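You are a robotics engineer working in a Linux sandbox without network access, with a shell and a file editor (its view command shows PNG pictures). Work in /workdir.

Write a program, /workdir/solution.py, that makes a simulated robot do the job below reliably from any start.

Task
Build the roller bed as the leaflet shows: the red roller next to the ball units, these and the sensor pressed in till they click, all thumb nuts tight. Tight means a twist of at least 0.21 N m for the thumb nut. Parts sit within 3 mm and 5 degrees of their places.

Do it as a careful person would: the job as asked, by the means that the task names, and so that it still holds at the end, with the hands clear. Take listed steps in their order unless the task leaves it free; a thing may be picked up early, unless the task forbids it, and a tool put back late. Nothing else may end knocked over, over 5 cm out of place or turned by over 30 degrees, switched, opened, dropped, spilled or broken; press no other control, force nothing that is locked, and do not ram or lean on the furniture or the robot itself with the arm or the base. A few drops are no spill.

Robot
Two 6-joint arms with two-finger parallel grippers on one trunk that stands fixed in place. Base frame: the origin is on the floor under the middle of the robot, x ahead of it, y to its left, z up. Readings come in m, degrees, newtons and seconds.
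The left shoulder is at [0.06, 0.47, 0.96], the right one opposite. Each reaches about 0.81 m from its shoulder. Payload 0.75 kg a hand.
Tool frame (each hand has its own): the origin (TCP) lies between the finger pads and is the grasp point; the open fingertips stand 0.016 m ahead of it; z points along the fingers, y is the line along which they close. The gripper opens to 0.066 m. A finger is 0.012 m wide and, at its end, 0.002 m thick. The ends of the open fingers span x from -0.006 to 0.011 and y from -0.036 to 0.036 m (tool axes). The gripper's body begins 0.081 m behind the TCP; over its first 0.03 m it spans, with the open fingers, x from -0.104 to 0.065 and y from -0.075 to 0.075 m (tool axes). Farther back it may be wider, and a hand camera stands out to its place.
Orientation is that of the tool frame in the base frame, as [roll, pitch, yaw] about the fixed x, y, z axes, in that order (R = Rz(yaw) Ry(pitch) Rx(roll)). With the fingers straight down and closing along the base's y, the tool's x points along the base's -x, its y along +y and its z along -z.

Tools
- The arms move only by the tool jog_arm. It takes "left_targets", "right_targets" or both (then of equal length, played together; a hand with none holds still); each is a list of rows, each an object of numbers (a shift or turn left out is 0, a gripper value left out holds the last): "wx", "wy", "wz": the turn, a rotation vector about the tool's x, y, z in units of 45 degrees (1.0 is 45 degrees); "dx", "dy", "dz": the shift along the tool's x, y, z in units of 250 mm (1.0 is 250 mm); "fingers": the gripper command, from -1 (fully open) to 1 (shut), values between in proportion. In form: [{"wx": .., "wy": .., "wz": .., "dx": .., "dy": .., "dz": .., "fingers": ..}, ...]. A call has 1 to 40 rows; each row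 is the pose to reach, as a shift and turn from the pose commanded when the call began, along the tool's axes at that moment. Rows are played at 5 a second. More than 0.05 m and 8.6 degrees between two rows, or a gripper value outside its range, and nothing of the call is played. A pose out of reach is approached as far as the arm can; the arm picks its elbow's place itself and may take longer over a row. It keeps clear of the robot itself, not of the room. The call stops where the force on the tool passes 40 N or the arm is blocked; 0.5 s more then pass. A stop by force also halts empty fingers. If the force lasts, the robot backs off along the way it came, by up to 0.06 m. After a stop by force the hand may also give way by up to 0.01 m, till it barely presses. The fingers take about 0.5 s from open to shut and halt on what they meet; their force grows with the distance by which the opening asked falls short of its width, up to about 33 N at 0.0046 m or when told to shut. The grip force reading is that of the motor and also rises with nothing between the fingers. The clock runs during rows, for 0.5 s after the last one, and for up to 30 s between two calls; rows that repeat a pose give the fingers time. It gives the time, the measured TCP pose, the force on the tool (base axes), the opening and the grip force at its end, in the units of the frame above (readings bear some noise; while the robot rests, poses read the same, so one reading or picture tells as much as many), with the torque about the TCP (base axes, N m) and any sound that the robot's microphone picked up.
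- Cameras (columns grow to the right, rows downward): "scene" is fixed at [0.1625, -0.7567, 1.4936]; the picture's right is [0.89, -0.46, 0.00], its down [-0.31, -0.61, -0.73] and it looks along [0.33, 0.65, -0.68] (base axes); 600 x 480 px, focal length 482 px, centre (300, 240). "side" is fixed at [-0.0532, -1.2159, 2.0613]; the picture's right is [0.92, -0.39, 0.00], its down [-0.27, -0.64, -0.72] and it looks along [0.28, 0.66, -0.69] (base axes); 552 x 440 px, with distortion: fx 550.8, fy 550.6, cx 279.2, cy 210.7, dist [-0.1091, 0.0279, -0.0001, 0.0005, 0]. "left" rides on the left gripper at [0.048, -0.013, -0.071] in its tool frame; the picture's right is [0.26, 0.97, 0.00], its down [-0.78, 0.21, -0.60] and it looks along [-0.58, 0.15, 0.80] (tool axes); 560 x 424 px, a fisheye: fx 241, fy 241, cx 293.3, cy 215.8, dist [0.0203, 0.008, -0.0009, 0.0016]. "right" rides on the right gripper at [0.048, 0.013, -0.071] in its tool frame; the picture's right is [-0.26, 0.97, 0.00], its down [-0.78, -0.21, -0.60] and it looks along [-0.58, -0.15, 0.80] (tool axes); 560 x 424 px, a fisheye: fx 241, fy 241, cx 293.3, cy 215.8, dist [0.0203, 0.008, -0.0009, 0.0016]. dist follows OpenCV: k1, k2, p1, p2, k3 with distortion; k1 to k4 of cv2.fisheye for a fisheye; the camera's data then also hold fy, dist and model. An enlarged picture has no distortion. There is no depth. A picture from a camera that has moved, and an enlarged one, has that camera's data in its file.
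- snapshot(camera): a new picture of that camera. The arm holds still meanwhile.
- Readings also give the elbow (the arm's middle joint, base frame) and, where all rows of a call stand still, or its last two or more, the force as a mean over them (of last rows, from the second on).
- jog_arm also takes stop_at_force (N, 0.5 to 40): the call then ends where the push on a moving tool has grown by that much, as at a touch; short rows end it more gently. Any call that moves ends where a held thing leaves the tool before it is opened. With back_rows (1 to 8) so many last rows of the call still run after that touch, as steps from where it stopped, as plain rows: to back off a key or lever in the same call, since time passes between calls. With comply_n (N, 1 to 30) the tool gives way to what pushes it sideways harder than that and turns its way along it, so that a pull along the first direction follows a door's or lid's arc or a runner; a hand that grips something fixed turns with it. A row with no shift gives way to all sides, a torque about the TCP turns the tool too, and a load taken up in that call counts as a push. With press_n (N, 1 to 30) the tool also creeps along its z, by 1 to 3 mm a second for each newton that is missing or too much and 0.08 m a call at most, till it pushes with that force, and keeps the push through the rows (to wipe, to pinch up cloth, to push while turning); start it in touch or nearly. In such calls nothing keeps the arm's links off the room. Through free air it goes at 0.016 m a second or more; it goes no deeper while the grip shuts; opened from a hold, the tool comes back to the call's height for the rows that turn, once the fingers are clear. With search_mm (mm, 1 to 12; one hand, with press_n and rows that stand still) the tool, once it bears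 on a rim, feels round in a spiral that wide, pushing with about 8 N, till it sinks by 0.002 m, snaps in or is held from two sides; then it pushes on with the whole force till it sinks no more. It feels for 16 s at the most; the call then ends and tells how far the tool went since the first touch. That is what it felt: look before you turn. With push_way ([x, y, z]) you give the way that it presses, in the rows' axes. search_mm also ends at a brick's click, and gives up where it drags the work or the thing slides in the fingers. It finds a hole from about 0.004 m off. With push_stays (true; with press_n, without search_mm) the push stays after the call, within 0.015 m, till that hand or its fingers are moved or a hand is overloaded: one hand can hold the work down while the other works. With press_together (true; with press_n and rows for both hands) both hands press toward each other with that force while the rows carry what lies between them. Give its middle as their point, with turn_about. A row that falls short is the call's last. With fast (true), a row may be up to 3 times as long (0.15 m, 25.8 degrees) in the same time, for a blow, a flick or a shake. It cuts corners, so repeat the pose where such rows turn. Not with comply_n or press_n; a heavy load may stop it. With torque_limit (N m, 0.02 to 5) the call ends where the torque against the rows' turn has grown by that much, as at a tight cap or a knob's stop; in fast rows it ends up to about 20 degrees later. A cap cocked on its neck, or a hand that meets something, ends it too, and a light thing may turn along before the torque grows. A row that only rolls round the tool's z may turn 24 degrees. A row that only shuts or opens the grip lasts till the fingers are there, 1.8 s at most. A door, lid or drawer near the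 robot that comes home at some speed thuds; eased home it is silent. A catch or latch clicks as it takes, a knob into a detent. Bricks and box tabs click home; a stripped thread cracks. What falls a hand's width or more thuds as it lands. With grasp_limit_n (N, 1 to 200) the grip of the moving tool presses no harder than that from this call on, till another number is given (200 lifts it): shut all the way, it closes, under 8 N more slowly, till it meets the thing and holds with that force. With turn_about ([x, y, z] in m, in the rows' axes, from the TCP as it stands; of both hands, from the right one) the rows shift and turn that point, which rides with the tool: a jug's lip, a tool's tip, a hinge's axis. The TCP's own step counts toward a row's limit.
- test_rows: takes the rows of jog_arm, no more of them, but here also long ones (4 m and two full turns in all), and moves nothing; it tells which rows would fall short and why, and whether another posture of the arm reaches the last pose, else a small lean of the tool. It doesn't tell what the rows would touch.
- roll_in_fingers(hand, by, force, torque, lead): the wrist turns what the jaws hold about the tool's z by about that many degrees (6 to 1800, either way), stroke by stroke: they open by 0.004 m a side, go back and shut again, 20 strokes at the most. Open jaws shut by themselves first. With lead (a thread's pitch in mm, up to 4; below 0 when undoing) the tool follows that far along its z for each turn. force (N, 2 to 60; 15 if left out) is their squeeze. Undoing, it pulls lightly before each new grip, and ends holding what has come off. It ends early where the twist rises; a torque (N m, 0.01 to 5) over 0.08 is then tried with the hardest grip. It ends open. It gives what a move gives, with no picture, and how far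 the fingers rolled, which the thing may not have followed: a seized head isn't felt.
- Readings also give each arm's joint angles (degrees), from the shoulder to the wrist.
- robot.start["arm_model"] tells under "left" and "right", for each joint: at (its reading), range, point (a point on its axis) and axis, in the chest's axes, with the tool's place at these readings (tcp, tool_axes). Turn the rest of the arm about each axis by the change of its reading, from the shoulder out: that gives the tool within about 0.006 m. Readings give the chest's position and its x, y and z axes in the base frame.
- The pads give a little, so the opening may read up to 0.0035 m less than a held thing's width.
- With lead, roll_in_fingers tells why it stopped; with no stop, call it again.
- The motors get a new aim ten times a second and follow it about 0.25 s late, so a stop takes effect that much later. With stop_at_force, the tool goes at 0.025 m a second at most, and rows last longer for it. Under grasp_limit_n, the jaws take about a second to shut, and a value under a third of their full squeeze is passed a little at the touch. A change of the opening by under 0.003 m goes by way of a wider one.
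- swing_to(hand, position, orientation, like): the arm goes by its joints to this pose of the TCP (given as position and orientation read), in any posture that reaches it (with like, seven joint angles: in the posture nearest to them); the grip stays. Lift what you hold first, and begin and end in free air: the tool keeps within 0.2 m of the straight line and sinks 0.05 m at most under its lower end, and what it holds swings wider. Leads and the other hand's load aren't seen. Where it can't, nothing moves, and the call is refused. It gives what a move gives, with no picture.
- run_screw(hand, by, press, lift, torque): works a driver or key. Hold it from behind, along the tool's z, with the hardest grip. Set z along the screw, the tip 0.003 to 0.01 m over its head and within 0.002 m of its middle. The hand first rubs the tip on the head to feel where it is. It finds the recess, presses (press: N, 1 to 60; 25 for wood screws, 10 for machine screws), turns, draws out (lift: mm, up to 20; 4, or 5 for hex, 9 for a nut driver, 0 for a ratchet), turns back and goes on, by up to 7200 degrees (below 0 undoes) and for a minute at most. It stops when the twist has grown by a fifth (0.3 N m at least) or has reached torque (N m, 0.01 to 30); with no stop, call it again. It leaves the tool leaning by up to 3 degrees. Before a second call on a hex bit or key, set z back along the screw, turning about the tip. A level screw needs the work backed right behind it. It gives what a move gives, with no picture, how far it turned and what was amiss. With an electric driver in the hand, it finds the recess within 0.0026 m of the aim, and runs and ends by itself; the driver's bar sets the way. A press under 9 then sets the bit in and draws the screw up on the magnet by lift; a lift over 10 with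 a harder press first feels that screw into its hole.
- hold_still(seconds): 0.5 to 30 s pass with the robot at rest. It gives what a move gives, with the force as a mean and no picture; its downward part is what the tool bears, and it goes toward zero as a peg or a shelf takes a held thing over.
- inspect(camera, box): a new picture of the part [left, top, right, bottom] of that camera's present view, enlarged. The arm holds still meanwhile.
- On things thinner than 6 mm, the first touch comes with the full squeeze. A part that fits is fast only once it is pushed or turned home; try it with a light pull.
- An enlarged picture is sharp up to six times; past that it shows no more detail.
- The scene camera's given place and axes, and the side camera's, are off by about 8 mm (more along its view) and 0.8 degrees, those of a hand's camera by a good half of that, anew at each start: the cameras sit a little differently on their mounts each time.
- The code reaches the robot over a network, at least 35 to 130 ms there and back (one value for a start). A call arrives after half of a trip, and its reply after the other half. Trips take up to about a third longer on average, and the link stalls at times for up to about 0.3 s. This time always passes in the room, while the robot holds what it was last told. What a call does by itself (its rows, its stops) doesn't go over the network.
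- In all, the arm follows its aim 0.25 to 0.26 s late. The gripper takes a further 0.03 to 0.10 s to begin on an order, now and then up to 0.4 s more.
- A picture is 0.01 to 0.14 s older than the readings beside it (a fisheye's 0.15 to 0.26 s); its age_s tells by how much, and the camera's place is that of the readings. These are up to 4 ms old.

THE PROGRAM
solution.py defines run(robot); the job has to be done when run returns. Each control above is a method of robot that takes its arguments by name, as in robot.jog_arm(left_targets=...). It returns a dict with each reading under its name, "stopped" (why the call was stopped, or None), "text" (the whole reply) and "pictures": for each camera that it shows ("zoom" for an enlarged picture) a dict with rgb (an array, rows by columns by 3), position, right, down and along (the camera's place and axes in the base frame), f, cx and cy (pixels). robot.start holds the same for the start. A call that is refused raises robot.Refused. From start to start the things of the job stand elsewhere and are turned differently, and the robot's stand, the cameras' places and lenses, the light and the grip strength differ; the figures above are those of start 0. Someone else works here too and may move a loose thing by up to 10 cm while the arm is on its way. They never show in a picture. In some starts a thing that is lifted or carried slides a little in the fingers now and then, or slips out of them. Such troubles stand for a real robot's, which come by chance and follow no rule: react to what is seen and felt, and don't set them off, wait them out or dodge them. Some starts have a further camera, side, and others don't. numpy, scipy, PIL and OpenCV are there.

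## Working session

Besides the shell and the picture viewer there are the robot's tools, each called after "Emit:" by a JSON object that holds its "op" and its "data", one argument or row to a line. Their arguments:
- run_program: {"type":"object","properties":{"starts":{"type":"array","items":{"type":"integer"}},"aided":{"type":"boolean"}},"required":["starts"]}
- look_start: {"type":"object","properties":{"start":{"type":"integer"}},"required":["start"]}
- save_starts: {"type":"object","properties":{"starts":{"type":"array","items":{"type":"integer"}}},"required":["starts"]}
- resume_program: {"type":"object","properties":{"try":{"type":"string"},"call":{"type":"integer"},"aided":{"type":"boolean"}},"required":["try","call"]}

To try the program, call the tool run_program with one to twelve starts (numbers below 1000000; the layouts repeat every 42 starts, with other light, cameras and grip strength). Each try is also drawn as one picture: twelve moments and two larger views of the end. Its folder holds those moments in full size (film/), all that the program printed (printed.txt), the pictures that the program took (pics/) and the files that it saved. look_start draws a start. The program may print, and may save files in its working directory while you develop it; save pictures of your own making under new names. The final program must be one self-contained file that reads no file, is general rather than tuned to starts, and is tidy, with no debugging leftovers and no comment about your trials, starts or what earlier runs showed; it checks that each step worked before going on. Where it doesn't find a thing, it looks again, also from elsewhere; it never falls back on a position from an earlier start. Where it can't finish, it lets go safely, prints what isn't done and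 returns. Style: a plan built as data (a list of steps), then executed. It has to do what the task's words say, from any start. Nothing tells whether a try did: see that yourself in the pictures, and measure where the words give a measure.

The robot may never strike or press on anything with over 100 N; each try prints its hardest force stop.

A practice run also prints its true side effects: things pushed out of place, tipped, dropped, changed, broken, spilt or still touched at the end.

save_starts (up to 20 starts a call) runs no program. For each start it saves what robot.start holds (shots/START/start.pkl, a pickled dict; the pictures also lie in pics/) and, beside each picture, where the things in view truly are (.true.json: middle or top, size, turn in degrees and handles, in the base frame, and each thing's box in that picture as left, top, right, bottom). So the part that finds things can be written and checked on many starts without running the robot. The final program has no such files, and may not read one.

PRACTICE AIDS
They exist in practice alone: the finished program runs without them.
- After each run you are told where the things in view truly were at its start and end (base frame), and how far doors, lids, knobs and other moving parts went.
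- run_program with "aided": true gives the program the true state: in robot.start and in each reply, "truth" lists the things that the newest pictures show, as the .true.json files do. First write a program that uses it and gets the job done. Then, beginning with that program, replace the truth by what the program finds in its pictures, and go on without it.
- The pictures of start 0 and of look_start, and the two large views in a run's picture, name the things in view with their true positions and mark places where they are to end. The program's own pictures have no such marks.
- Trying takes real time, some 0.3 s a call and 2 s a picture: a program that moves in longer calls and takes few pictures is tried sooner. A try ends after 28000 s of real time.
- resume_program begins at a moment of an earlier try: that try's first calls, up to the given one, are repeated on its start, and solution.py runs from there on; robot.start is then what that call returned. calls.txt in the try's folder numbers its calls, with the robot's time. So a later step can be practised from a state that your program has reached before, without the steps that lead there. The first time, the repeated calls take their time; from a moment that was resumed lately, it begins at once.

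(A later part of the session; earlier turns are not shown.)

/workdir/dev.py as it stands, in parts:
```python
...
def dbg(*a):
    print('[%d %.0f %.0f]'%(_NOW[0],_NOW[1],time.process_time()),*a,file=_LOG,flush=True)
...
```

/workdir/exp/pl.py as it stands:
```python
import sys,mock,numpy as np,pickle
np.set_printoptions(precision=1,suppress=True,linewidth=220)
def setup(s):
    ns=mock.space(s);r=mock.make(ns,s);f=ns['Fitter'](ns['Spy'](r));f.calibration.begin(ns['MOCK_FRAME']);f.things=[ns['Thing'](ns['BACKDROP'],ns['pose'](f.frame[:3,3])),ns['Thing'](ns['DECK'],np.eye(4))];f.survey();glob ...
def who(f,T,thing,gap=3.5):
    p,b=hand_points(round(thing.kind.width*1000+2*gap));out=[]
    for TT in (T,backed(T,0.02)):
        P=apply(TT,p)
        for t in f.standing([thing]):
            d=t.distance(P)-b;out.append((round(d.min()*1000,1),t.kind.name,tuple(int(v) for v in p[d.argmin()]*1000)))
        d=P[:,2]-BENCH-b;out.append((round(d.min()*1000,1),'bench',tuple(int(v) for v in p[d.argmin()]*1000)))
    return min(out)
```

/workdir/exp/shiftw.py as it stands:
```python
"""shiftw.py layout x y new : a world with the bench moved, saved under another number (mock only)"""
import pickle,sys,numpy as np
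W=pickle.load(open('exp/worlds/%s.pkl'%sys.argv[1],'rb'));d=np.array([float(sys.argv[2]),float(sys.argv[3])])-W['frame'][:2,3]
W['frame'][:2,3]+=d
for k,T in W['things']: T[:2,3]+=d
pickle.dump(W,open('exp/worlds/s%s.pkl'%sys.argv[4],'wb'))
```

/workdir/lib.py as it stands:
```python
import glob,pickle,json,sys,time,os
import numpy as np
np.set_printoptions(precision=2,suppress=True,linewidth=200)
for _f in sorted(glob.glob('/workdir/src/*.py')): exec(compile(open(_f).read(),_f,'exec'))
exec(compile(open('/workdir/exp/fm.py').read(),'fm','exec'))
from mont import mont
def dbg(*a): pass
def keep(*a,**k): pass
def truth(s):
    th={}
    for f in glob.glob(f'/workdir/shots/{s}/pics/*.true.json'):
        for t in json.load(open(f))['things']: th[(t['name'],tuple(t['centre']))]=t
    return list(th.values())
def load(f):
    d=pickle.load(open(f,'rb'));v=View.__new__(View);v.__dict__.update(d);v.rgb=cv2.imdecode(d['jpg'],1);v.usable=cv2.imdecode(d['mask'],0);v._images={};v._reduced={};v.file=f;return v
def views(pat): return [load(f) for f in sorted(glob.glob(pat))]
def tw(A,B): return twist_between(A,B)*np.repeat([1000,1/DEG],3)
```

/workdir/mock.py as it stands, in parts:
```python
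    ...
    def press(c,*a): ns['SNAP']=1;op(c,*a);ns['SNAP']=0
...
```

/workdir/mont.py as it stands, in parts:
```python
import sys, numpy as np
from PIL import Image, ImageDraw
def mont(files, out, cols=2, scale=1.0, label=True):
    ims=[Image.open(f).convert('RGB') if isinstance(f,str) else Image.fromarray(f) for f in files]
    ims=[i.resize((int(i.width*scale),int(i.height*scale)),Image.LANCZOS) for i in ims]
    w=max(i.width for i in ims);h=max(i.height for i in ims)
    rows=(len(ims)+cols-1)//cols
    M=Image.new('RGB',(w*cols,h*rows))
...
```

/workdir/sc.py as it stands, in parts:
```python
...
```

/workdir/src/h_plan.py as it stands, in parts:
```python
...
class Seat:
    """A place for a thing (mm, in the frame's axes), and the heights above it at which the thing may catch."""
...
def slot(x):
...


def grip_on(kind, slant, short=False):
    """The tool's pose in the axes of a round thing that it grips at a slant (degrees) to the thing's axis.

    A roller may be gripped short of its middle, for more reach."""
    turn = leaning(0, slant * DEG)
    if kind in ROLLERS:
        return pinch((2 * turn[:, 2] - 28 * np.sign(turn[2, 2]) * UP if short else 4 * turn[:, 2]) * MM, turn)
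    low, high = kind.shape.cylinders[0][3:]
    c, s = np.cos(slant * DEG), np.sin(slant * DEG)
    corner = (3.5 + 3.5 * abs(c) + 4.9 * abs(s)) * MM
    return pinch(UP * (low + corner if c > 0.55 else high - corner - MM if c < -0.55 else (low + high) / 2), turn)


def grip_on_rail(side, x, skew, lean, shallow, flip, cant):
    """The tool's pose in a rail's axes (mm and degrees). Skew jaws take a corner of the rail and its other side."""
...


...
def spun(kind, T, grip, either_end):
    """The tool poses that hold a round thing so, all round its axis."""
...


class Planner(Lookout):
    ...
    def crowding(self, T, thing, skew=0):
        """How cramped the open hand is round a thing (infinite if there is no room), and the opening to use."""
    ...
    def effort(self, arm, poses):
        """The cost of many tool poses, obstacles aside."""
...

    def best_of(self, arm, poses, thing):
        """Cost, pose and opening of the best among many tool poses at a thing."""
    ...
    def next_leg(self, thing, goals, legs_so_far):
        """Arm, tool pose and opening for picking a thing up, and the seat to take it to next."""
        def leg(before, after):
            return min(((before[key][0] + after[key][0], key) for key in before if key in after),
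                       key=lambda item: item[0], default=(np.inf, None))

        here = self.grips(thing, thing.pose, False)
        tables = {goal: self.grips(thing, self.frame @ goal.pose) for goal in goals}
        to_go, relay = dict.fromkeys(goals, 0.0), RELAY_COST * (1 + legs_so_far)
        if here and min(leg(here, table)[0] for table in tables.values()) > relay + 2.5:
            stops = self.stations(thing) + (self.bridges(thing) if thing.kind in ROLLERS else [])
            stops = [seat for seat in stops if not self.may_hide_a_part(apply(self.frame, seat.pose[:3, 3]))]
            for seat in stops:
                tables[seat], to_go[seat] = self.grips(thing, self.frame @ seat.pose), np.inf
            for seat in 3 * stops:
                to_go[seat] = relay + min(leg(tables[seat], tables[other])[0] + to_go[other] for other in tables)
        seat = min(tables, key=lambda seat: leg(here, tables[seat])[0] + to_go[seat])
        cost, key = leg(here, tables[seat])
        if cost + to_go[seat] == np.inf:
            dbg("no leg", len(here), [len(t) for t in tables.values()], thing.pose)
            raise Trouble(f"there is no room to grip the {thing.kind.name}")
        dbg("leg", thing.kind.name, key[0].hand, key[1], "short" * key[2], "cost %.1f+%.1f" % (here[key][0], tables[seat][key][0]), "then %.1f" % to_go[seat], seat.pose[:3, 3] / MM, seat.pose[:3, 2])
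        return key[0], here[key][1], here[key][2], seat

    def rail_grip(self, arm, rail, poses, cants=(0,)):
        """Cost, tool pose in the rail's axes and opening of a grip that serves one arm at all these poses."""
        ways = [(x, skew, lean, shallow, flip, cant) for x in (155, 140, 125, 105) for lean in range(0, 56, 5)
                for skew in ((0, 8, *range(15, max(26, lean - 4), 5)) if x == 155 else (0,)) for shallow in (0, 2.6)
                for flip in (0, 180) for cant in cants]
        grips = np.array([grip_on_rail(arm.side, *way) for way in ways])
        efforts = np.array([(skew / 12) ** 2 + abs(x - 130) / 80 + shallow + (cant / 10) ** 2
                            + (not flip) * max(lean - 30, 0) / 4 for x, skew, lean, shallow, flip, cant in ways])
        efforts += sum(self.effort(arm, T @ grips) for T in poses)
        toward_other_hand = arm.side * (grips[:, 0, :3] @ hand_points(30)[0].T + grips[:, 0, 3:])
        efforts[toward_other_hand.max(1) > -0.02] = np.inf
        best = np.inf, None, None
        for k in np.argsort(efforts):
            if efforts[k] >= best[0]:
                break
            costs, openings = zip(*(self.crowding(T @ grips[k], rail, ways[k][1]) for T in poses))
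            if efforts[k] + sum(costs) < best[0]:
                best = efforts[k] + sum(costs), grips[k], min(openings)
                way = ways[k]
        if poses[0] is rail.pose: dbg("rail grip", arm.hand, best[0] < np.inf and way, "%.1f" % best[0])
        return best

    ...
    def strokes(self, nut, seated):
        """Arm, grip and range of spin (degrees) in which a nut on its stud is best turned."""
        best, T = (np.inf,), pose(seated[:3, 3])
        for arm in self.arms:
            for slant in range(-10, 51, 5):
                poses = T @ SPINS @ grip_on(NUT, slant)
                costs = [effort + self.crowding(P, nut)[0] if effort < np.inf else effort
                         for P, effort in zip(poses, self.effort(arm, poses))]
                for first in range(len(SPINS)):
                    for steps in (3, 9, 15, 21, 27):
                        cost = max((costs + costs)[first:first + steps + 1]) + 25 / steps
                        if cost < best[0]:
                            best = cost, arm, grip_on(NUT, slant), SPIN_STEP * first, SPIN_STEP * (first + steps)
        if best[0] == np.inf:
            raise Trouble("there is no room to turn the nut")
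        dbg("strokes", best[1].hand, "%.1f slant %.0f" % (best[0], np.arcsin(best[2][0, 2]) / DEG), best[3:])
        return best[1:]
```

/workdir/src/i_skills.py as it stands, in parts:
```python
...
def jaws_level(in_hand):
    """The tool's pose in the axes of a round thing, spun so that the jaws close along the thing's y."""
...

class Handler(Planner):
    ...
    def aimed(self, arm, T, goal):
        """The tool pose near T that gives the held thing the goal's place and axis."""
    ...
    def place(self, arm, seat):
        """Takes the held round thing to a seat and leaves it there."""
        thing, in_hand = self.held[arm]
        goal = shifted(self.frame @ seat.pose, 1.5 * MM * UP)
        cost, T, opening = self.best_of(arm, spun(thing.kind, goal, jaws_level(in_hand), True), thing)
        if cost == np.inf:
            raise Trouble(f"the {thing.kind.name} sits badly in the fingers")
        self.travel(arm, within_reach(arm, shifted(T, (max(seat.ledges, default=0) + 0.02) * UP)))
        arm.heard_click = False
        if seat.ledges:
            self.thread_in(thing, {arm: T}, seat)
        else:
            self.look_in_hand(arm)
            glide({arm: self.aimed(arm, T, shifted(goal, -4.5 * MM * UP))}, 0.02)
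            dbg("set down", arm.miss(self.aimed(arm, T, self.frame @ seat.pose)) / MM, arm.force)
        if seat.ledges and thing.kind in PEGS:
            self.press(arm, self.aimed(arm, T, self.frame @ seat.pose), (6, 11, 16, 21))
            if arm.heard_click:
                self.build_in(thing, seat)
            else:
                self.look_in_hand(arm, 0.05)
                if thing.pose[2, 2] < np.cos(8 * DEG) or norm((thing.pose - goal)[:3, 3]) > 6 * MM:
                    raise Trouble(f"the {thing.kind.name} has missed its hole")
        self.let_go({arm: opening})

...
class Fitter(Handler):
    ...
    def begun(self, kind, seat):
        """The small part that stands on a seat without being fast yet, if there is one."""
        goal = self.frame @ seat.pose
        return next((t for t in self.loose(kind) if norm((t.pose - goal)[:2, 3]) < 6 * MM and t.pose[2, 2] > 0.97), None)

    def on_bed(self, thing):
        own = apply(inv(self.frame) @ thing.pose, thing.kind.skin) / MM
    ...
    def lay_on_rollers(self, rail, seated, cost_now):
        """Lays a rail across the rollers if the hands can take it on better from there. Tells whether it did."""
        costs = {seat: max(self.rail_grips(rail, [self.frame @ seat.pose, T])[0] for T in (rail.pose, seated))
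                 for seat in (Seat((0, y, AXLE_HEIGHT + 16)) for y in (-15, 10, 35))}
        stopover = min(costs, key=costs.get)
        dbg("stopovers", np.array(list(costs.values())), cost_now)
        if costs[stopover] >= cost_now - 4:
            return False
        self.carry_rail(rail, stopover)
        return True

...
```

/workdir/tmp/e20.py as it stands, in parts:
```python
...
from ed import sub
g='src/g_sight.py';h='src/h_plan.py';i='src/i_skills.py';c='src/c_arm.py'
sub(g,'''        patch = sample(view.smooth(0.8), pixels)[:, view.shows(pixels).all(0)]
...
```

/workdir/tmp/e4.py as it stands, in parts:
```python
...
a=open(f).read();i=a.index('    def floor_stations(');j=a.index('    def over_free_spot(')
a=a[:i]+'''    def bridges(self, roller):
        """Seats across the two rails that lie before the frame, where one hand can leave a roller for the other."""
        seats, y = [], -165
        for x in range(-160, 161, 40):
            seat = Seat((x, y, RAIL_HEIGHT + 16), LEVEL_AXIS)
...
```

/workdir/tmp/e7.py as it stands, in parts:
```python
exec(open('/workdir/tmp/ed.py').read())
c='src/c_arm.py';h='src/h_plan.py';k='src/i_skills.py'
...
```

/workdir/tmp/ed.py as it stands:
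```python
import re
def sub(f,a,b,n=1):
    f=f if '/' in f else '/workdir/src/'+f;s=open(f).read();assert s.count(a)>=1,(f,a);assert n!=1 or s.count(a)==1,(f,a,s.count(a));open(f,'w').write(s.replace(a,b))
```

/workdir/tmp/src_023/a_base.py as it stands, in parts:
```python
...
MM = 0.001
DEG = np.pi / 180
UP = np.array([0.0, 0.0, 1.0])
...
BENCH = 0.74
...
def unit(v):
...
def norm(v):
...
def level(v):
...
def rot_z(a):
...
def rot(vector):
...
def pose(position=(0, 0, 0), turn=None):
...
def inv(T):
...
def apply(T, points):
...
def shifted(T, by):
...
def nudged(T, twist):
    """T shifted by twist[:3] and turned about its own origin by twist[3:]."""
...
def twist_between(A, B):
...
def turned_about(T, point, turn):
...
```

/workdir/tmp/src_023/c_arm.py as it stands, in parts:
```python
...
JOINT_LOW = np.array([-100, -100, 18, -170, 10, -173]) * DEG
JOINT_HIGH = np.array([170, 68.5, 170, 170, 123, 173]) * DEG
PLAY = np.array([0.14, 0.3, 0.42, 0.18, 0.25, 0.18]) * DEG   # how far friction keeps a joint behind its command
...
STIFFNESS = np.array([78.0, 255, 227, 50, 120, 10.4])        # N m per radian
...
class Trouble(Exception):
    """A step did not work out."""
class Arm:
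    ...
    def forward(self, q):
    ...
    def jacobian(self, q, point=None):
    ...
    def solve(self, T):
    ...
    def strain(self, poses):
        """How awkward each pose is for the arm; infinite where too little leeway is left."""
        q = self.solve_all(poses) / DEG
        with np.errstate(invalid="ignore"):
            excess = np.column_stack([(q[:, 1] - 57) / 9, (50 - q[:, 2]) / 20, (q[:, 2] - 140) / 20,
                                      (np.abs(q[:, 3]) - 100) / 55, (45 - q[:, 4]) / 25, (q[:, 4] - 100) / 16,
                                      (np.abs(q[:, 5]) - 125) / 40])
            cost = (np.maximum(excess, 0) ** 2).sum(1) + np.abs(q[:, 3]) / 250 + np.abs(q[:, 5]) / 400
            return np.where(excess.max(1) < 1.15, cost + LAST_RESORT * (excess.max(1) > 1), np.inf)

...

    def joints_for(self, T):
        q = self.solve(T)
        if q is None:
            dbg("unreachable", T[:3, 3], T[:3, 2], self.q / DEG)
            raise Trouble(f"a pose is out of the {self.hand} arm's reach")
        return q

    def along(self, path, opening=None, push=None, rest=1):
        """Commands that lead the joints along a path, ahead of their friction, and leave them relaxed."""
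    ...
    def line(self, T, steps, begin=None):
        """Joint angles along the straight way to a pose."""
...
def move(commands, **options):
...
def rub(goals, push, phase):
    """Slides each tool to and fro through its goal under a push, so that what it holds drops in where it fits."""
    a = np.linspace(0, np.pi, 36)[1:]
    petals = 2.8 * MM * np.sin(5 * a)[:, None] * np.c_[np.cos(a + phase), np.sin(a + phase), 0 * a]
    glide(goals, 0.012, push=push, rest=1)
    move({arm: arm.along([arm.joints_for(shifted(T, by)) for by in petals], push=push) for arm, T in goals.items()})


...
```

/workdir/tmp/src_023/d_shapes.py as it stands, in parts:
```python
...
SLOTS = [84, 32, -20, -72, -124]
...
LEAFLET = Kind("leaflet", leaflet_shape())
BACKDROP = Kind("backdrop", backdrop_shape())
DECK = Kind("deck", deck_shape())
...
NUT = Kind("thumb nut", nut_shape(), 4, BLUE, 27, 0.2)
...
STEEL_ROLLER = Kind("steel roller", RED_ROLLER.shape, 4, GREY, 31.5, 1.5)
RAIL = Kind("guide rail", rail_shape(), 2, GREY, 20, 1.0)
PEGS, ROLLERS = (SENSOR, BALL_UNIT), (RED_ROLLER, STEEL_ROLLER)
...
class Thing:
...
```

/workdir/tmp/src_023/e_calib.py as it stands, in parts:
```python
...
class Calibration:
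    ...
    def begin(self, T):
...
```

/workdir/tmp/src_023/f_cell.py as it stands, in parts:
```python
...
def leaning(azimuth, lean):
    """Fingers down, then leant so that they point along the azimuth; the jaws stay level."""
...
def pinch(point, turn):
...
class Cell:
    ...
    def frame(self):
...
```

```bash
cd /workdir && cat > exp/far2.py <<'E'
exec(open('exp/pl.py').read())
f=setup(27)
f.things=[t for t in f.things if t.kind in (DECK,LEAFLET,BACKDROP)]+[Thing(STEEL_ROLLER,f.frame@slot(x).pose) for x in SLOTS]
arm=f.left
for name,p in (('seat',(0,72,45)),('stop35',(0,35,54))):
    rail=Thing(RAIL,f.frame@Seat(p).pose);print(name)
    for skew in (30,35,40,45,50):
        for lean in (45,50,55,60):
            T=rail.pose@grip_on_rail(1,155,skew,lean,0,180,0);q=arm.solve(T)
            if q is not None: print('  ',skew,lean,'%.1f'%f.effort(arm,T[None])[0],(q/DEG).round(),'%.1f'%f.crowding(T,rail,skew)[0],*who(f,T,rail,3.5+10/np.cos(skew*DEG)**1.5-10))
E
./py exp/far2.py | sed -E 's/ +/ /g'
```

```text
seat
 40 55 inf [ -27. 68. 41. -48. 26. -121.] 0.7 4.1 steel roller (-1, 20, 16)
 40 60 inf [ -26. 68. 46. -68. 22. -101.] 0.8 3.8 steel roller (-1, 20, 16)
 45 50 inf [ -29. 68. 38. -28. 28. -144.] 1.9 1.5 steel roller (-1, 22, 16)
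 45 55 34.0 [ -28. 67. 45. -44. 20. -128.] 1.9 1.3 steel roller (-1, 22, 16)
 45 60 inf [ -28. 66. 50. -70. 16. -102.] 2.0 1.0 steel roller (-1, 22, 16)
 50 50 34.6 [ -30. 67. 41. -19. 24. -156.] inf -1.5 steel roller (-1, 24, 16)
 50 55 inf [ -30. 65. 47. -34. 15. -141.] inf -1.7 steel roller (-1, 24, 16)
stop35
 30 45 2.2 [ -27. 65. 41. -37. 40. -125.] 0.1 14.7 steel roller (-1, 17, 16)
 30 50 2.0 [ -26. 63. 48. -49. 35. -113.] 0.1 14.3 steel roller (-1, 17, 16)
 30 55 2.2 [ -25. 62. 53. -63. 32. -100.] 0.1 13.9 steel roller (-1, 17, 16)
 30 60 32.5 [-25. 62. 56. -78. 31. -85.] 0.1 13.6 steel roller (-1, 17, 16)
 35 45 1.8 [ -28. 62. 46. -34. 35. -131.] 0.1 13.0 steel roller (-1, 18, 16)
 35 50 2.0 [ -27. 61. 52. -47. 29. -118.] 0.1 12.6 steel roller (-1, 18, 16)
 35 55 2.4 [ -27. 60. 57. -64. 26. -101.] 0.1 12.3 steel roller (-1, 18, 16)
 35 60 32.7 [-26. 60. 60. -83. 25. -82.] 0.1 12.1 steel roller (-1, 18, 16)
 40 45 1.9 [ -29. 61. 49. -30. 30. -138.] 0.1 11.0 steel roller (-1, 20, 16)
 40 50 2.3 [ -29. 59. 55. -44. 24. -124.] 0.1 10.7 steel roller (-1, 20, 16)
 40 55 32.9 [ -28. 58. 60. -65. 20. -104.] 0.1 10.5 steel roller (-1, 20, 16)
 40 60 69.2 [-28. 58. 63. -90. 19. -79.] 0.1 10.2 steel roller (-1, 20, 16)
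 45 45 2.3 [ -31. 59. 52. -23. 27. -149.] 0.1 8.8 steel roller (-1, 22, 16)
 45 50 32.8 [ -30. 58. 58. -37. 19. -135.] 0.1 8.6 steel roller (-1, 22, 16)
 45 55 inf [ -30. 57. 62. -63. 14. -109.] 0.2 8.4 steel roller (-1, 22, 16)
 45 60 inf [-30. 57. 66. -99. 13. -73.] 0.2 8.2 steel roller (-1, 22, 16)
 50 45 3.1 [ -32. 59. 53. -14. 24. -161.] 0.2 6.7 steel roller (-1, 24, 16)
 50 50 inf [ -32. 57. 59. -25. 15. -151.] 0.2 6.5 steel roller (-1, 24, 16)
```

```bash
cd /workdir && python3 - <<'E'
exec(open('tmp/ed.py').read())
sub('c_arm.py','[170, 68.5, 170','[170, 69.5, 170')
sub('c_arm.py','(q[:, 1] - 57) / 9,','(q[:, 1] - 56.5) / 10.3,')
sub('c_arm.py','''        q = self.solve(T)
        if q is None:
            dbg("unreachable", T[:3, 3], T[:3, 2], self.q / DEG)
            raise Trouble(f"a pose is out of the {self.hand} arm's reach")
        return q
''','''        """The joint angles for a pose; if it lies just out of reach, the tool is leant a little about its tip."""
        outward = unit(np.cross(T[:3, 2], level(T[:3, 3] - self.shoulder) - 0.5 * UP))
        for lean in np.arange(0, 6.1, 0.5) * DEG:
            q = self.solve(turned_about(T, apply(T, self.tip), rot(outward * lean)))
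            if q is not None:
                return q
        dbg("unreachable", T[:3, 3], T[:3, 2], self.q / DEG)
        raise Trouble(f"a pose is out of the {self.hand} arm's reach")
''')
sub('h_plan.py','''        toward_other_hand =''','''        for share in (0.25, 0.5, 0.75):
            on_the_way = nudged(poses[0], share * twist_between(poses[0], poses[-1]))
            efforts[arm.strain(on_the_way @ grips) == np.inf] = np.inf
        toward_other_hand =''')
sub('i_skills.py','for y in (-15, 10, 35))','for y in (-15, 15, 42))')
E
cat > exp/far.py <<'E'
exec(open('exp/pl.py').read())
f=setup(27)
f.things=[t for t in f.things if t.kind in (DECK,LEAFLET,BACKDROP)]+[Thing(STEEL_ROLLER,f.frame@slot(x).pose) for x in SLOTS[:3]]
t=Thing(STEEL_ROLLER,f.frame@slot(-72).pose)
for depth,off in ((2,22),(2,28),(2,34),(1,28)):
    print(depth,off);out=[]
    for arm in f.arms:
        for slant in list(range(40,66,5)):
            turn=leaning(0,slant*DEG)
            P=spun(t.kind,t.pose,pinch(turn[:,2]*depth*MM-np.sign(turn[2,2])*off*MM*UP,turn),True)
            for T,e in zip(P,f.effort(arm,P)):
                if e<np.inf:
                    c=f.crowding(T,t)[0]
                    if c<np.inf: out.append((e+c,arm.hand,'%.1f+%.1f'%(e,c),slant,'lean %.0f roll %.0f'%(np.arccos(-T[2,2])/DEG,np.arcsin(T[2,1])/DEG),(arm.solve(T)/DEG).round(),*who(f,T,t)))
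    for o in sorted(out,key=lambda o:o[0])[:4]: print('  ',*o[1:])
E
./build.sh exp/x0.py; ./py exp/far.py | sed -E 's/ +/ /g'
```

```text
2 22
 left 34.2+1.8 65 lean 38 roll 30 [-40. 68. 36. -7. 38. 137.] 1.0 frame (-17, -39, -30)
2 28
2 34
 right 33.0+31.6 60 lean 33 roll -15 [ 45. 67. 36. -15. 46. -124.] -0.7 steel roller (-7, 37, -22)
1 28
```

```bash
cd /workdir && cat > exp/far.py <<'E'
exec(open('exp/pl.py').read())
f=setup(27)
for up in (0,4):
  for y in (-0.08,-0.03,0.02,0.07):
    f.calibration.begin(pose((0.625,y,BENCH-0.001),rot_z(-np.pi/2)));f.things=[];line=[]
    for x in SLOTS:
        t=Thing(STEEL_ROLLER,f.frame@slot(x).pose);cs=[]
        if abs(t.pose[1,3])<0.045:
          for depth,off in ((4,0),(2,16),(2,22),(2,28),(2,34)):
            out=[np.inf]
            for arm in f.arms:
                for slant in range(45,66,5):
                    turn=leaning(0,slant*DEG)
                    for fl in (0,np.pi):
                        out.append(f.best_of(arm,spun(t.kind,shifted(t.pose,up*MM*UP),pinch(turn[:,2]*depth*MM-np.sign(turn[2,2])*off*MM*UP,turn@rot_z(fl)),True),t)[0])
            cs.append(min(out))
          line.append((x,np.round(cs,1).tolist()))
        f.things.append(t)
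    print(up,y,*line)
E
./py exp/far.py
```

```text
0 -0.08 (-72, [inf, 5.6, 5.2, 35.5, 33.8]) (-124, [2.6, 1.8, 1.6, 1.5, 1.7])
0 -0.03 (-20, [inf, 5.3, 5.2, 63.8, 33.6]) (-72, [2.6, 1.7, 1.7, 1.5, 1.6])
0 0.02 (32, [inf, 34.8, 5.2, 64.0, 33.5]) (-20, [2.5, 1.8, 1.7, 1.6, 1.6])
0 0.07 (84, [inf, 34.0, 5.3, 33.4, 33.2]) (32, [2.6, 1.9, 1.7, 1.6, 1.7])
4 -0.08 (-72, [inf, 4.3, 3.6, 3.4, 4.4]) (-124, [2.4, 1.6, 1.5, 1.4, 1.5])
4 -0.03 (-20, [inf, 4.0, 3.8, 3.5, 4.2]) (-72, [2.4, 1.6, 1.5, 1.4, 1.4])
4 0.02 (32, [inf, 4.1, 4.0, 3.7, 4.1]) (-20, [2.4, 1.7, 1.5, 1.4, 1.4])
4 0.07 (84, [35.0, 4.5, 4.0, 3.3, 3.0]) (32, [2.4, 1.7, 1.6, 1.5, 1.4])
```

```bash
cd /workdir && python3 - <<'E'
exec(open('tmp/ed.py').read())
sub('h_plan.py','- 28 * np.sign','- 22 * np.sign')
sub('i_skills.py','''        goal = shifted(self.frame @ seat.pose, 1.5 * MM * UP)
        cost, T, opening = self.best_of(arm, spun(thing.kind, goal, jaws_level(in_hand), True), thing)
''','''        goal = self.frame @ seat.pose
        nearly = shifted(goal, (3.5 if seat.ledges and thing.kind in ROLLERS else 1.5) * MM * UP)
        cost, T, opening = self.best_of(arm, spun(thing.kind, nearly, jaws_level(in_hand), True), thing)
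''')
sub('i_skills.py','shifted(goal, -4.5 * MM * UP))}, 0.02)','shifted(goal, -3 * MM * UP))}, 0.02)')
sub('i_skills.py','self.press(arm, self.aimed(arm, T, self.frame @ seat.pose), (6','self.press(arm, self.aimed(arm, T, self.frame @ seat.pose), (6')
sub('i_skills.py','norm((thing.pose - goal)[:3, 3]) > 6 * MM:\n                    raise Trouble(f"the {thing.kind.name} has missed','norm((thing.pose - nearly)[:3, 3]) > 6 * MM:\n                    raise Trouble(f"the {thing.kind.name} has missed')
E
cat > ml <<'E'
#!/bin/sh
grep -E "${2:-leg|TROUBLE|rail grip|stopovers|strokes|slide}" /workdir/tmp/mock_start$1/log.txt | sed -E 's/^\[[0-9 ]*\] //; s/ +/ /g' | cut -c1-110 | awk '!s[$0]++' | head -${N:-40}
E
chmod +x ml; ./py exp/shiftw.py 28 0.575 -0.13 42028
./build.sh exp/x0.py; (./py mock.py 27 | uniq -c & ./py mock.py 42028 | uniq -c; wait); ./ml 27 | tail -n +8; ./ml 42028 "TROUBLE|rail grip|stopovers|strokes|slide|short"
```

```text
     10 tighten the far left thumb nut: there is no room to turn the nut
      1 Not done: tighten the far left thumb nut; tighten the far right thumb nut; tighten the near left thumb nut; tighten the near right thumb nut
      1 27 ok time 733 calls 289 pics 135
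      1 The roller bed is built.
      1 42028 ok time 1071 calls 423 pics 185
leg steel roller left 90 cost 0.3+0.5 then 9.2 [-120. -165. 30.] [ 0. -1. 0.]
leg steel roller right 120 short cost 2.5+4.2 then 0.0 [-20. 0. 38.] [ 0. -1. 0.]
leg steel roller left 120 short cost 3.2+6.6 then 0.0 [-72. 0. 38.] [ 0. -1. 0.]
leg steel roller left -45 cost 2.7+3.0 then 0.0 [-124. 0. 38.] [ 0. -1. 0.]
rail grip left False inf
rail grip right (155, 25, 45, 0, 180, 0) 9.1
stopovers [ inf 95.1 58.91] inf
rail grip left (155, 25, 55, 2.6, 0, 0) 20.4
rail grip right (155, 15, 40, 0, 180, 0) 5.2
rail grip left (155, 40, 55, 2.6, 180, 0) 51.1
rail grip right (155, 20, 50, 0, 180, 0) 7.8
rail grip left (155, 0, 25, 0, 0, 0) 2.5
rail grip right (125, 0, 10, 0, 0, 0) 2.0
leg thumb nut right 100 cost 0.8+0.5 then 7.0 [ -71.09 -185.16 13.1 ] [-1. -0. 0.]
leg thumb nut left 55 cost 1.3+3.2 then 0.0 [-150. 72. 65.] [0. 0. 1.]
TROUBLE there is no room to turn the nut
rail grip left False inf
rail grip right (155, 8, 30, 0, 180, 0) 3.6
stopovers [45.98 15.73 17.79] inf
rail grip left (155, 8, 45, 0, 180, 0) 6.0
rail grip right (155, 0, 0, 0, 0, 0) 1.9
rail grip left (155, 30, 55, 0, 180, 0) 12.8
rail grip right (155, 8, 25, 0, 180, 0) 2.9
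rail grip left (155, 0, 20, 0, 0, 0) 2.2
rail grip right (140, 0, 0, 0, 0, 0) 1.7
strokes left 11.1 slant 50 (307.5, 330.0)
strokes right 2.5 slant 25 (322.5, 435.0)
strokes left 2.9 slant 35 (255.0, 367.5)
strokes right 1.4 slant -5 (262.5, 465.0)
```

```bash
cd /workdir && cat > exp/far3.py <<'E'
exec(open('exp/pl.py').read())
f=setup(27)
f.things=[t for t in f.things if t.kind in (DECK,LEAFLET,BACKDROP)]+[Thing(STEEL_ROLLER,f.frame@slot(x).pose) for x in SLOTS]+[Thing(RAIL,f.frame@Seat((0,s*72,45)).pose) for s in (1,-1)]
arm=f.left;nut=Thing(NUT,f.frame@Seat((-150,72,59)).pose)
for slant in (47.5,50,52.5,55,57.5):
    for spin in np.arange(300,360,7.5):
        T=pose(nut.pose[:3,3],rot_z(spin*DEG))@grip_on(NUT,slant);q=arm.solve(T)
        if q is not None: print('  ',slant,spin,'%.1f'%f.effort(arm,T[None])[0],(q/DEG).round(),'%.1f'%f.crowding(T,nut)[0],*who(f,T,nut,5.5))
E
./py exp/far3.py | sed -E 's/ +/ /g'
```

```text
 50 322.5 33.4 [-31. 68. 35. -11. 28. 14.] 0.2 8.0 guide rail (8, -19, 16)
 50 330.0 33.3 [-33. 67. 36. 5. 27. -6.] 0.2 7.8 guide rail (8, -19, 16)
 50 337.5 inf [-35. 69. 33. 19. 30. -24.] 0.2 7.8 guide rail (8, -19, 16)
 52.5 315.0 33.6 [-29. 68. 37. -29. 27. 36.] 0.2 8.6 guide rail (8, -19, 16)
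 52.5 322.5 3.2 [-31. 66. 40. -14. 22. 18.] 0.2 7.9 guide rail (8, -19, 16)
 52.5 330.0 3.1 [-33. 66. 41. 6. 21. -7.] 0.2 7.7 guide rail (8, -19, 16)
 52.5 337.5 3.3 [-35. 67. 38. 24. 25. -29.] 0.2 7.7 guide rail (8, -19, 16)
 55 315.0 3.4 [-28. 66. 41. -36. 23. 44.] 0.2 8.5 guide rail (8, -19, 16)
 55 322.5 33.4 [-31. 65. 44. -19. 17. 22.] 0.2 7.9 guide rail (8, -19, 16)
 55 330.0 inf [-33. 65. 44. 8. 16. -10.] 0.2 7.7 guide rail (8, -19, 16)
 55 337.5 3.4 [-35. 66. 42. 31. 20. -36.] 0.2 7.7 guide rail (8, -19, 16)
 55 345.0 33.7 [-37. 68. 37. 41. 28. -51.] 0.3 7.7 guide rail (8, -19, 16)
 57.5 307.5 inf [-26. 69. 38. -51. 29. 62.] 0.3 6.8 guide rail (8, -19, 16)
 57.5 315.0 63.7 [-28. 66. 44. -46. 20. 54.] 0.3 5.6 guide rail (8, -19, 16)
 57.5 322.5 inf [-31. 64. 47. -28. 13. 31.] 0.4 4.8 guide rail (8, -19, 16)
 57.5 330.0 inf [-33. 64. 47. 12. 11. -14.] 0.4 4.6 guide rail (8, -19, 16)
 57.5 337.5 69.7 [-35. 65. 45. 41. 16. -46.] 0.5 4.6 guide rail (8, -19, 16)
 57.5 345.0 63.7 [-37. 67. 41. 50. 25. -60.] 0.5 4.6 guide rail (8, -19, 16)
```

```bash
cd /workdir && python3 - <<'E'
exec(open('tmp/ed.py').read())
sub('h_plan.py','for slant in range(-10, 51, 5):','for slant in (*range(-10, 51, 5), 52, 54):')
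E
./build.sh exp/x0.py; (./py mock.py 27 | uniq -c & ./py mock.py 26 | uniq -c; wait); ./ml 27 "nut|strokes"; ./lg 023 20 | grep -B8 -A12 "STOPPED.*force" | grep -v "^.* stroke\|] nut" | cut -c1-170 | head -40
```

```text
      1 The roller bed is built.
      1 27 ok time 1033 calls 413 pics 181
      1 put on the far guide rail: there is no room to grip the rail
      1 The roller bed is built.
      1 26 ok time 929 calls 365 pics 161
STEP tighten the far left thumb nut
study thumb nut 0.80 0.80 0.80 [0. 0. 0.] [-0.02 1. -0. ]
leg thumb nut right 100 cost 0.8+0.5 then 7.0 [ -71.09 -185.16 13.1 ] [-1. -0. 0.]
close right thumb nut 0.80 n 600 [0. 0. 0. 0. 0. 0.]
in hand right thumb nut 0.80 n 600 [0. 0. 0. 0. 0. 0.]
study thumb nut 0.80 0.80 0.80 [0. 0. 0.] [0. 1. 0.]
leg thumb nut left 55 cost 1.3+3.2 then 0.0 [-150. 72. 65.] [0. 0. 1.]
close left thumb nut 0.80 n 600 [0. 0. 0. 0. 0. 0.]
in hand left thumb nut 0.80 n 600 [0. 0. 0. 0. 0. 0.]
strokes left 41.9 slant 54 (315.0, 337.5)
nut 22.5 [ 0. -0. 2.8] []
seated? thumb nut 0.80 [ 0. -0. 0.] 0.0
STEP tighten the far right thumb nut
study thumb nut 0.80 0.80 0.80 [0. 0. 0.] [-0. -0. 1.]
leg thumb nut right 30 cost 1.0+0.5 then 0.0 [150. 72. 65.] [0. 0. 1.]
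strokes right 4.2 slant 40 (345.0, 412.5)
nut 22.4 [ 0. -0. 3.43] []
STEP tighten the near left thumb nut
study thumb nut 0.80 0.80 0.80 [0. 0. 0.] [-0. 0. 1.]
leg thumb nut right 45 cost 1.7+1.7 then 0.0 [-150. -72. 65.] [0. 0. 1.]
strokes left 2.9 slant 35 (262.5, 375.0)
nut 22.3 [0. 0. 3.] []
seated? thumb nut 0.80 [0. 0. 0.] 0.0
STEP tighten the near right thumb nut
leg thumb nut right 5 cost 0.3+0.2 then 0.0 [150. -72. 65.] [0. 0. 1.]
strokes right 1.4 slant 0 (277.5, 480.0)
nut 0.5 [-0. -0. 4.24] []
nut 22.2 [-0. -0. 4.24] []
seated? thumb nut 0.80 [-0. -0. 0.] 0.0
[875 1563 107] sight right doubt 1.6 score 0.37 n 106 [7]
[876 1563 107] in hand right thumb nut 0.81 n 111 [-0.24 -0.25 -0.03 -0.03 0.14 0.69]
[885 1576 107] hover [-0.11 -0.57 0.82] []
[886 1578 107] lowered [-1.46 -3.22 -8.69] [4.9 6.4 2.8]
[887 1580 107] pushed [-1.72 -3.52 -8.61] [9.2 12.6 3.7]
[889 1581 107] sight right doubt 1.6 score 0.62 n 80 [7]
[890 1581 107] in hand right thumb nut 0.81 n 110 [-0.04 -0.15 0.03 -0.57 0.17 -0.07]
[895 1589 107] hover [0 -0.01 0.98] []
[897 1592 107] STOPPED jog_arm stopped in row 9 (right hand): the force on the tool passed its limit at 40 N (the readings are from after the stop); the commanded pose is
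[897 1592 107] TROUBLE stopped in row 9 (right hand): the force on the tool passed its limit at 40 N (the readings are from after the stop); the commanded pose is now the
[905 1616 108] stock thumb nut 0.90 [358.04 -244.02 750.51] 0.96
[905 1616 108] STEP tighten the near left thumb nut
[907 1621 109] study thumb nut 1.00 0.94 1.00 [0.07 0.22 -1.38] [-0 -0 1]
[908 1621 116] leg thumb nut right -5 cost 0.4+0.4 then 2.9 [14.27 -185.06 0.36] [0 0 1]
[910 1633 117] close right thumb nut 0.87 n 103 [0.97 -0.03 -0.6 0.06 -0.03 -0.12]
[914 1640 117] at grip [0.1 0.34 0.32]
[915 1641 117] shut [26.599999999999998]
[918 1644 117] in hand right thumb nut 0.88 n 81 [0.13 -0.2 0.41 -0.87 -0.15 0.3]
[920 1650 117] in hand right thumb nut 0.89 n 82 [0.06 -0.07 -0.09 -0.22 -0.05 45.08]
[921 1652 117] set down [0.16 -1.75 -2.3] [-0.8 -1.8 1.3]
[926 1667 118] study thumb nut 1.00 0.94 1.00 [-0.59 -2.99 -3.4] [-0.01 -0.01 1]
```

```bash
cd /workdir && ./lg 023 20 | sed -n '/STEP tighten the near left/,/STOPPED/p' | head -24 | grep -v sight | cut -c1-130; ./py sc.py tmp/a.png 4 330 023:20:875,876,889,890; ./py - <<'E'
from lib import *
for f in sorted(glob.glob('runs/023_start20/v/*hand*')):
    d=pickle.load(open(f,'rb'))
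    if d['call'] in(876,890): print(d['read']/DEG)
E
```

```text
[860 1532 105] STEP tighten the near left thumb nut
[862 1535 106] study thumb nut 0.98 0.93 1.00 [-0.68 0.24 -1.64] [-0 -0 1]
[863 1535 106] leg thumb nut right 50 cost 1.9+3.0 then 0.0 [-150 -72 65] [0 0 1]
[865 1544 106] close right thumb nut 0.91 n 107 [1.69 -0.32 -1.32 0.51 0.17 0.83]
[868 1550 106] at grip [0.17 0.46 -0.04]
[869 1551 106] shut [26.4]
[872 1555 107] in hand right thumb nut 0.85 n 114 [0.18 -0.15 0.08 0.18 -0.05 43.61]
[876 1563 107] in hand right thumb nut 0.81 n 111 [-0.24 -0.25 -0.03 -0.03 0.14 0.69]
[885 1576 107] hover [-0.11 -0.57 0.82] []
[886 1578 107] lowered [-1.46 -3.22 -8.69] [4.9 6.4 2.8]
[887 1580 107] pushed [-1.72 -3.52 -8.61] [9.2 12.6 3.7]
[890 1581 107] in hand right thumb nut 0.81 n 110 [-0.04 -0.15 0.03 -0.57 0.17 -0.07]
[895 1589 107] hover [0 -0.01 0.98] []
[897 1592 107] STOPPED jog_arm stopped in row 9 (right hand): the force on the tool passed its limit at 40 N (the readings are fro
[905 1616 108] STEP tighten the near left thumb nut
[907 1621 109] study thumb nut 1.00 0.94 1.00 [0.07 0.22 -1.38] [-0 -0 1]
[908 1621 116] leg thumb nut right -5 cost 0.4+0.4 then 2.9 [14.27 -185.06 0.36] [0 0 1]
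[910 1633 117] close right thumb nut 0.87 n 103 [0.97 -0.03 -0.6 0.06 -0.03 -0.12]
[914 1640 117] at grip [0.1 0.34 0.32]
[915 1641 117] shut [26.599999999999998]
[918 1644 117] in hand right thumb nut 0.88 n 81 [0.13 -0.2 0.41 -0.87 -0.15 0.3]
[920 1650 117] in hand right thumb nut 0.89 n 82 [0.06 -0.07 -0.09 -0.22 -0.05 45.08]
[57.19 64.9  36.89  6.03 29.39 -9.76]
[ 57.27  64.63  37.9    6.3   28.17 -10.39]
```

View /workdir/tmp/a.png

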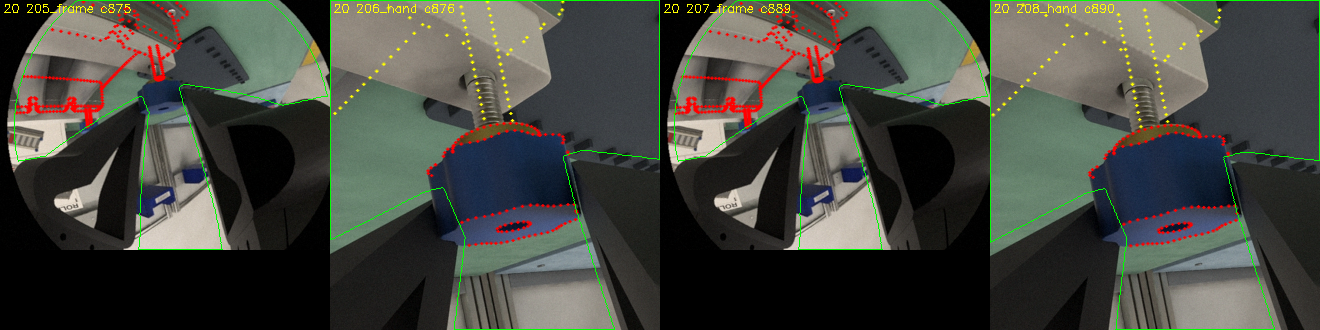

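```bash
cd /workdir && cat > exp/k1.py <<'E'
exec(open('exp/pl.py').read())
f=setup(27);a=f.right
for q in ([57,65,37,6,29,-10],[32,58,51,-17,50,41],[30,45,75,0,60,30],[30,35,90,0,55,30],[31,66,41,-14,22,18]):
    J=a.jacobian(np.array(q)*DEG)[:3];K=np.linalg.inv(J/STIFFNESS@J.T);r=rot_z(q[0]*DEG)
    print(q,a.forward(np.array(q)*DEG)[:3,3],norm(K@r[:,0])*2.8e-3,norm(K@r[:,1])*2.8e-3)
E
./py exp/k1.py
```

```text
[57, 65, 37, 6, 29, -10] [0.46 0.16 0.84] 25.026122856726374 0.5491729678452242
[32, 58, 51, -17, 50, 41] [ 0.63 -0.17  0.79] 9.879094744728652 0.9190039433231014
[30, 45, 75, 0, 60, 30] [ 0.51 -0.21  0.78] 5.741442726179238 0.7024655819136407
[30, 35, 90, 0, 55, 30] [ 0.46 -0.24  0.8 ] 5.405586276364827 0.8417476572337315
[31, 66, 41, -14, 22, 18] [ 0.7  -0.1   0.82] 28.759654909456174 0.905610110301601
```

```bash
cd /workdir && python3 - <<'E'
exec(open('tmp/ed.py').read())
sub('c_arm.py','''    move({arm: arm.along([arm.joints_for(shifted(T, by)) for by in petals], push=push) for arm, T in goals.items()})
''','''    move({arm: arm.along([arm.joints_for(shifted(T, by / max(1, arm.force_for(by) / 10))) for by in petals], push=push)
          for arm, T in goals.items()})
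''')
sub('c_arm.py','''    def joints_for(self, T):''','''    def force_for(self, shift):
        """The force that it takes to hold the TCP back by that shift."""
        lever = self.jacobian(self.q)[:3]
        return norm(np.linalg.solve(lever / STIFFNESS @ lever.T, shift))

    def joints_for(self, T):''')
sub('h_plan.py','> relay + 2.5:','> relay + 1.5:')
E
./build.sh exp/x0.py
```

```text
(no output)
```

Emit:
{"op": "run_program", "data": {
  "starts": [69,63,111],
  "aided": true
}}

```text
start 69: the program ran to its end; ended at 2043 s after 859 calls; force stops 0; side effects: none; picture: runs/025_start69/film.png
truly, at the start (base frame, m): steel roller middle [0.594, 0.463, 0.756], turned -149.0 degrees; steel roller middle [0.553, 0.299, 0.761], turned -86.0 degrees; steel roller middle [0.559, 0.199, 0.761], turned -86.0 degrees; steel roller middle [0.562, 0.149, 0.761], turned -86.0 degrees; brake roller middle [0.556, 0.249, 0.761], turned -86.0 degrees; guide rail middle [0.444, -0.076, 0.747], turned -90.0 degrees; guide rail middle [0.498, -0.058, 0.747], turned -88.0 degrees; ball unit middle [0.659, -0.31, 0.76], turned -76.0 degrees; ball unit middle [0.562, -0.562, 0.755], turned -21.0 degrees; pallet sensor middle [0.673, -0.369, 0.758], turned -76.0 degrees; thumb nut middle [0.53, -0.274, 0.754], turned 1.0 degrees; thumb nut middle [0.606, -0.42, 0.764], turned -161.0 degrees; thumb nut middle [0.469, -0.46, 0.749], turned 49.0 degrees; thumb nut middle [0.625, -0.486, 0.764], turned 23.0 degrees
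truly, at the end (base frame, m): steel roller middle [0.625, 0.044, 0.778], turned -90.0 degrees; steel roller middle [0.626, -0.007, 0.778], turned -90.0 degrees; steel roller middle [0.625, -0.06, 0.778], turned -90.0 degrees; steel roller middle [0.626, -0.112, 0.778], turned -90.0 degrees; brake roller middle [0.624, -0.164, 0.778], turned -90.0 degrees; guide rail middle [0.676, -0.063, 0.801], turned -93.0 degrees; guide rail middle [0.498, -0.058, 0.747], turned -88.0 degrees; ball unit middle [0.661, -0.22, 0.779], turned -69.0 degrees; ball unit middle [0.589, -0.22, 0.779], turned 10.0 degrees; pallet sensor middle [0.625, -0.22, 0.777], turned -61.0 degrees; thumb nut middle [0.53, -0.274, 0.754], turned 1.0 degrees; thumb nut middle [0.606, -0.42, 0.764], turned -161.0 degrees; thumb nut middle [0.469, -0.46, 0.749], turned 49.0 degrees; thumb nut middle [0.625, -0.487, 0.764], turned 23.0 degrees
lay in steel roller 4: the steel roller has left the fingers
lay in steel roller 4: the steel roller is not where it was
put on the far guide rail: stopped in row 4 (left hand): the held thing left the tool; the commanded pose is now the measured one
put on the far guide rail: the guide rail is not under the hand
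put on the far guide rail: there is no room to grip the rail
put on the far guide rail: there is no room to grip the rail
put on the far guide rail: there is no room to grip the rail
put on the far guide rail: the guide rail is not under the hand
put on the far guide rail: the guide rail is not between the fingers
put on the far guide rail: stopped in row 6 (left hand): the held thing left the tool; the commanded pose is now the measured one
put on the far guide rail: there is no room to grip the rail
put on the far guide rail: there is no room to grip the rail
Not done: put on the far guide rail; put on the near guide rail; tighten the far left thumb nut; tighten the far right thumb nut; tighten the near left thumb nut; tighten the near right thumb nut

start 63: the program ran to its end; ended at 2169 s after 1073 calls; force stops 0; side effects: none; picture: runs/025_start63/film.png
truly, at the start (base frame, m): steel roller middle [0.3, 0.358, 0.756], turned -177.0 degrees; steel roller middle [0.441, 0.291, 0.761], turned -117.0 degrees; steel roller middle [0.395, 0.202, 0.761], turned -117.0 degrees; steel roller middle [0.372, 0.158, 0.761], turned -117.0 degrees; brake roller middle [0.418, 0.247, 0.761], turned -117.0 degrees; guide rail middle [0.27, -0.104, 0.747], turned -90.0 degrees; guide rail middle [0.337, -0.08, 0.747], turned -97.0 degrees; ball unit middle [0.605, -0.241, 0.755], turned -29.0 degrees; ball unit middle [0.513, -0.395, 0.752], turned -92.0 degrees; pallet sensor middle [0.576, -0.344, 0.753], turned -173.0 degrees; thumb nut middle [0.349, -0.305, 0.764], turned 92.0 degrees; thumb nut middle [0.326, -0.36, 0.749], turned -24.0 degrees; thumb nut middle [0.35, -0.429, 0.764], turned -58.0 degrees; thumb nut middle [0.351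, -0.487, 0.764], turned 131.0 degrees; roller rest middle [0.418, 0.247, 0.745], turned -117.0 degrees; nut board middle [0.412, -0.382, 0.748], turned -88.0 degrees
truly, at the end (base frame, m): steel roller middle [0.475, 0.044, 0.778], turned 90.0 degrees; steel roller middle [0.475, -0.008, 0.778], turned 90.0 degrees; steel roller middle [0.474, -0.059, 0.778], turned 90.0 degrees; steel roller middle [0.475, -0.112, 0.778], turned -90.0 degrees; brake roller middle [0.475, -0.164, 0.778], turned -90.0 degrees; guide rail middle [0.547, -0.08, 0.792], turned -90.0 degrees; guide rail middle [0.404, -0.08, 0.792], turned -90.0 degrees; ball unit middle [0.511, -0.22, 0.779], turned -29.0 degrees; ball unit middle [0.439, -0.22, 0.779], turned -64.0 degrees; pallet sensor middle [0.475, -0.22, 0.777], turned -158.0 degrees; thumb nut middle [0.547, 0.07, 0.807], turned -74.0 degrees; thumb nut middle [0.547, -0.23, 0.807], turned -45.0 degrees; thumb nut middle [0.403, 0.07, 0.807], turned -116.0 degrees; thumb nut middle [0.403, -0.23, 0.807], turned 131.0 degrees; nut board middle [0.412, -0.382, 0.748], turned -88.0 degrees; roller rest middle [0.418, 0.247, 0.745], turned -117.0 degrees
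press in the near ball unit: the ball unit is held up
tighten the near left thumb nut: the thumb nut is not under the hand
The roller bed is built.

start 111: the program ran to its end; ended at 1827 s after 764 calls; force stops 0; side effects: none; picture: runs/025_start111/film.png
truly, at the start (base frame, m): steel roller middle [0.594, 0.463, 0.756], turned -149.0 degrees; steel roller middle [0.553, 0.299, 0.761], turned -86.0 degrees; steel roller middle [0.559, 0.199, 0.761], turned -86.0 degrees; steel roller middle [0.562, 0.149, 0.761], turned -86.0 degrees; brake roller middle [0.556, 0.249, 0.761], turned -86.0 degrees; guide rail middle [0.444, -0.076, 0.747], turned -90.0 degrees; guide rail middle [0.498, -0.058, 0.747], turned -88.0 degrees; ball unit middle [0.659, -0.311, 0.76], turned -76.0 degrees; ball unit middle [0.562, -0.562, 0.755], turned -21.0 degrees; pallet sensor middle [0.673, -0.369, 0.758], turned -76.0 degrees; thumb nut middle [0.53, -0.274, 0.754], turned 1.0 degrees; thumb nut middle [0.606, -0.42, 0.764], turned -161.0 degrees; thumb nut middle [0.469, -0.46, 0.749], turned 49.0 degrees; thumb nut middle [0.624, -0.487, 0.764], turned 23.0 degrees; roller rest middle [0.556, 0.249, 0.745], turned -86.0 degrees
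truly, at the end (base frame, m): steel roller middle [0.626, 0.044, 0.778], turned -90.0 degrees; steel roller middle [0.626, -0.008, 0.778], turned -90.0 degrees; steel roller middle [0.625, -0.06, 0.778], turned -90.0 degrees; steel roller middle [0.624, -0.112, 0.778], turned -90.0 degrees; brake roller middle [0.624, -0.164, 0.778], turned -90.0 degrees; guide rail middle [0.684, -0.08, 0.801], turned -90.0 degrees; guide rail middle [0.497, -0.058, 0.747], turned -88.0 degrees; ball unit middle [0.589, -0.22, 0.779], turned -161.0 degrees; ball unit middle [0.661, -0.22, 0.779], turned 75.0 degrees; pallet sensor middle [0.625, -0.22, 0.777], turned -61.0 degrees; thumb nut middle [0.53, -0.274, 0.754], turned 1.0 degrees; thumb nut middle [0.606, -0.42, 0.764], turned -161.0 degrees; thumb nut middle [0.469, -0.46, 0.749], turned 49.0 degrees; thumb nut middle [0.624, -0.487, 0.764], turned 23.0 degrees
press in the far ball unit: the ball unit has missed its hole
put on the far guide rail: stopped in row 2 (left hand): the held thing left the tool; the commanded pose is now the measured one
put on the far guide rail: the guide rail is not between the fingers
put on the far guide rail: stopped in row 6 (left hand): the held thing left the tool; the commanded pose is now the measured one
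put on the far guide rail: there is no room to grip the rail
put on the far guide rail: there is no room to grip the rail
put on the far guide rail: there is no room to grip the rail
put on the far guide rail: there is no room to grip the rail
put on the far guide rail: the guide rail is not between the fingers
put on the far guide rail: there is no room to grip the rail
put on the far guide rail: there is no room to grip the rail
Not done: put on the far guide rail; put on the near guide rail; tighten the far left thumb nut; tighten the far right thumb nut; tighten the near left thumb nut; tighten the near right thumb nut
```

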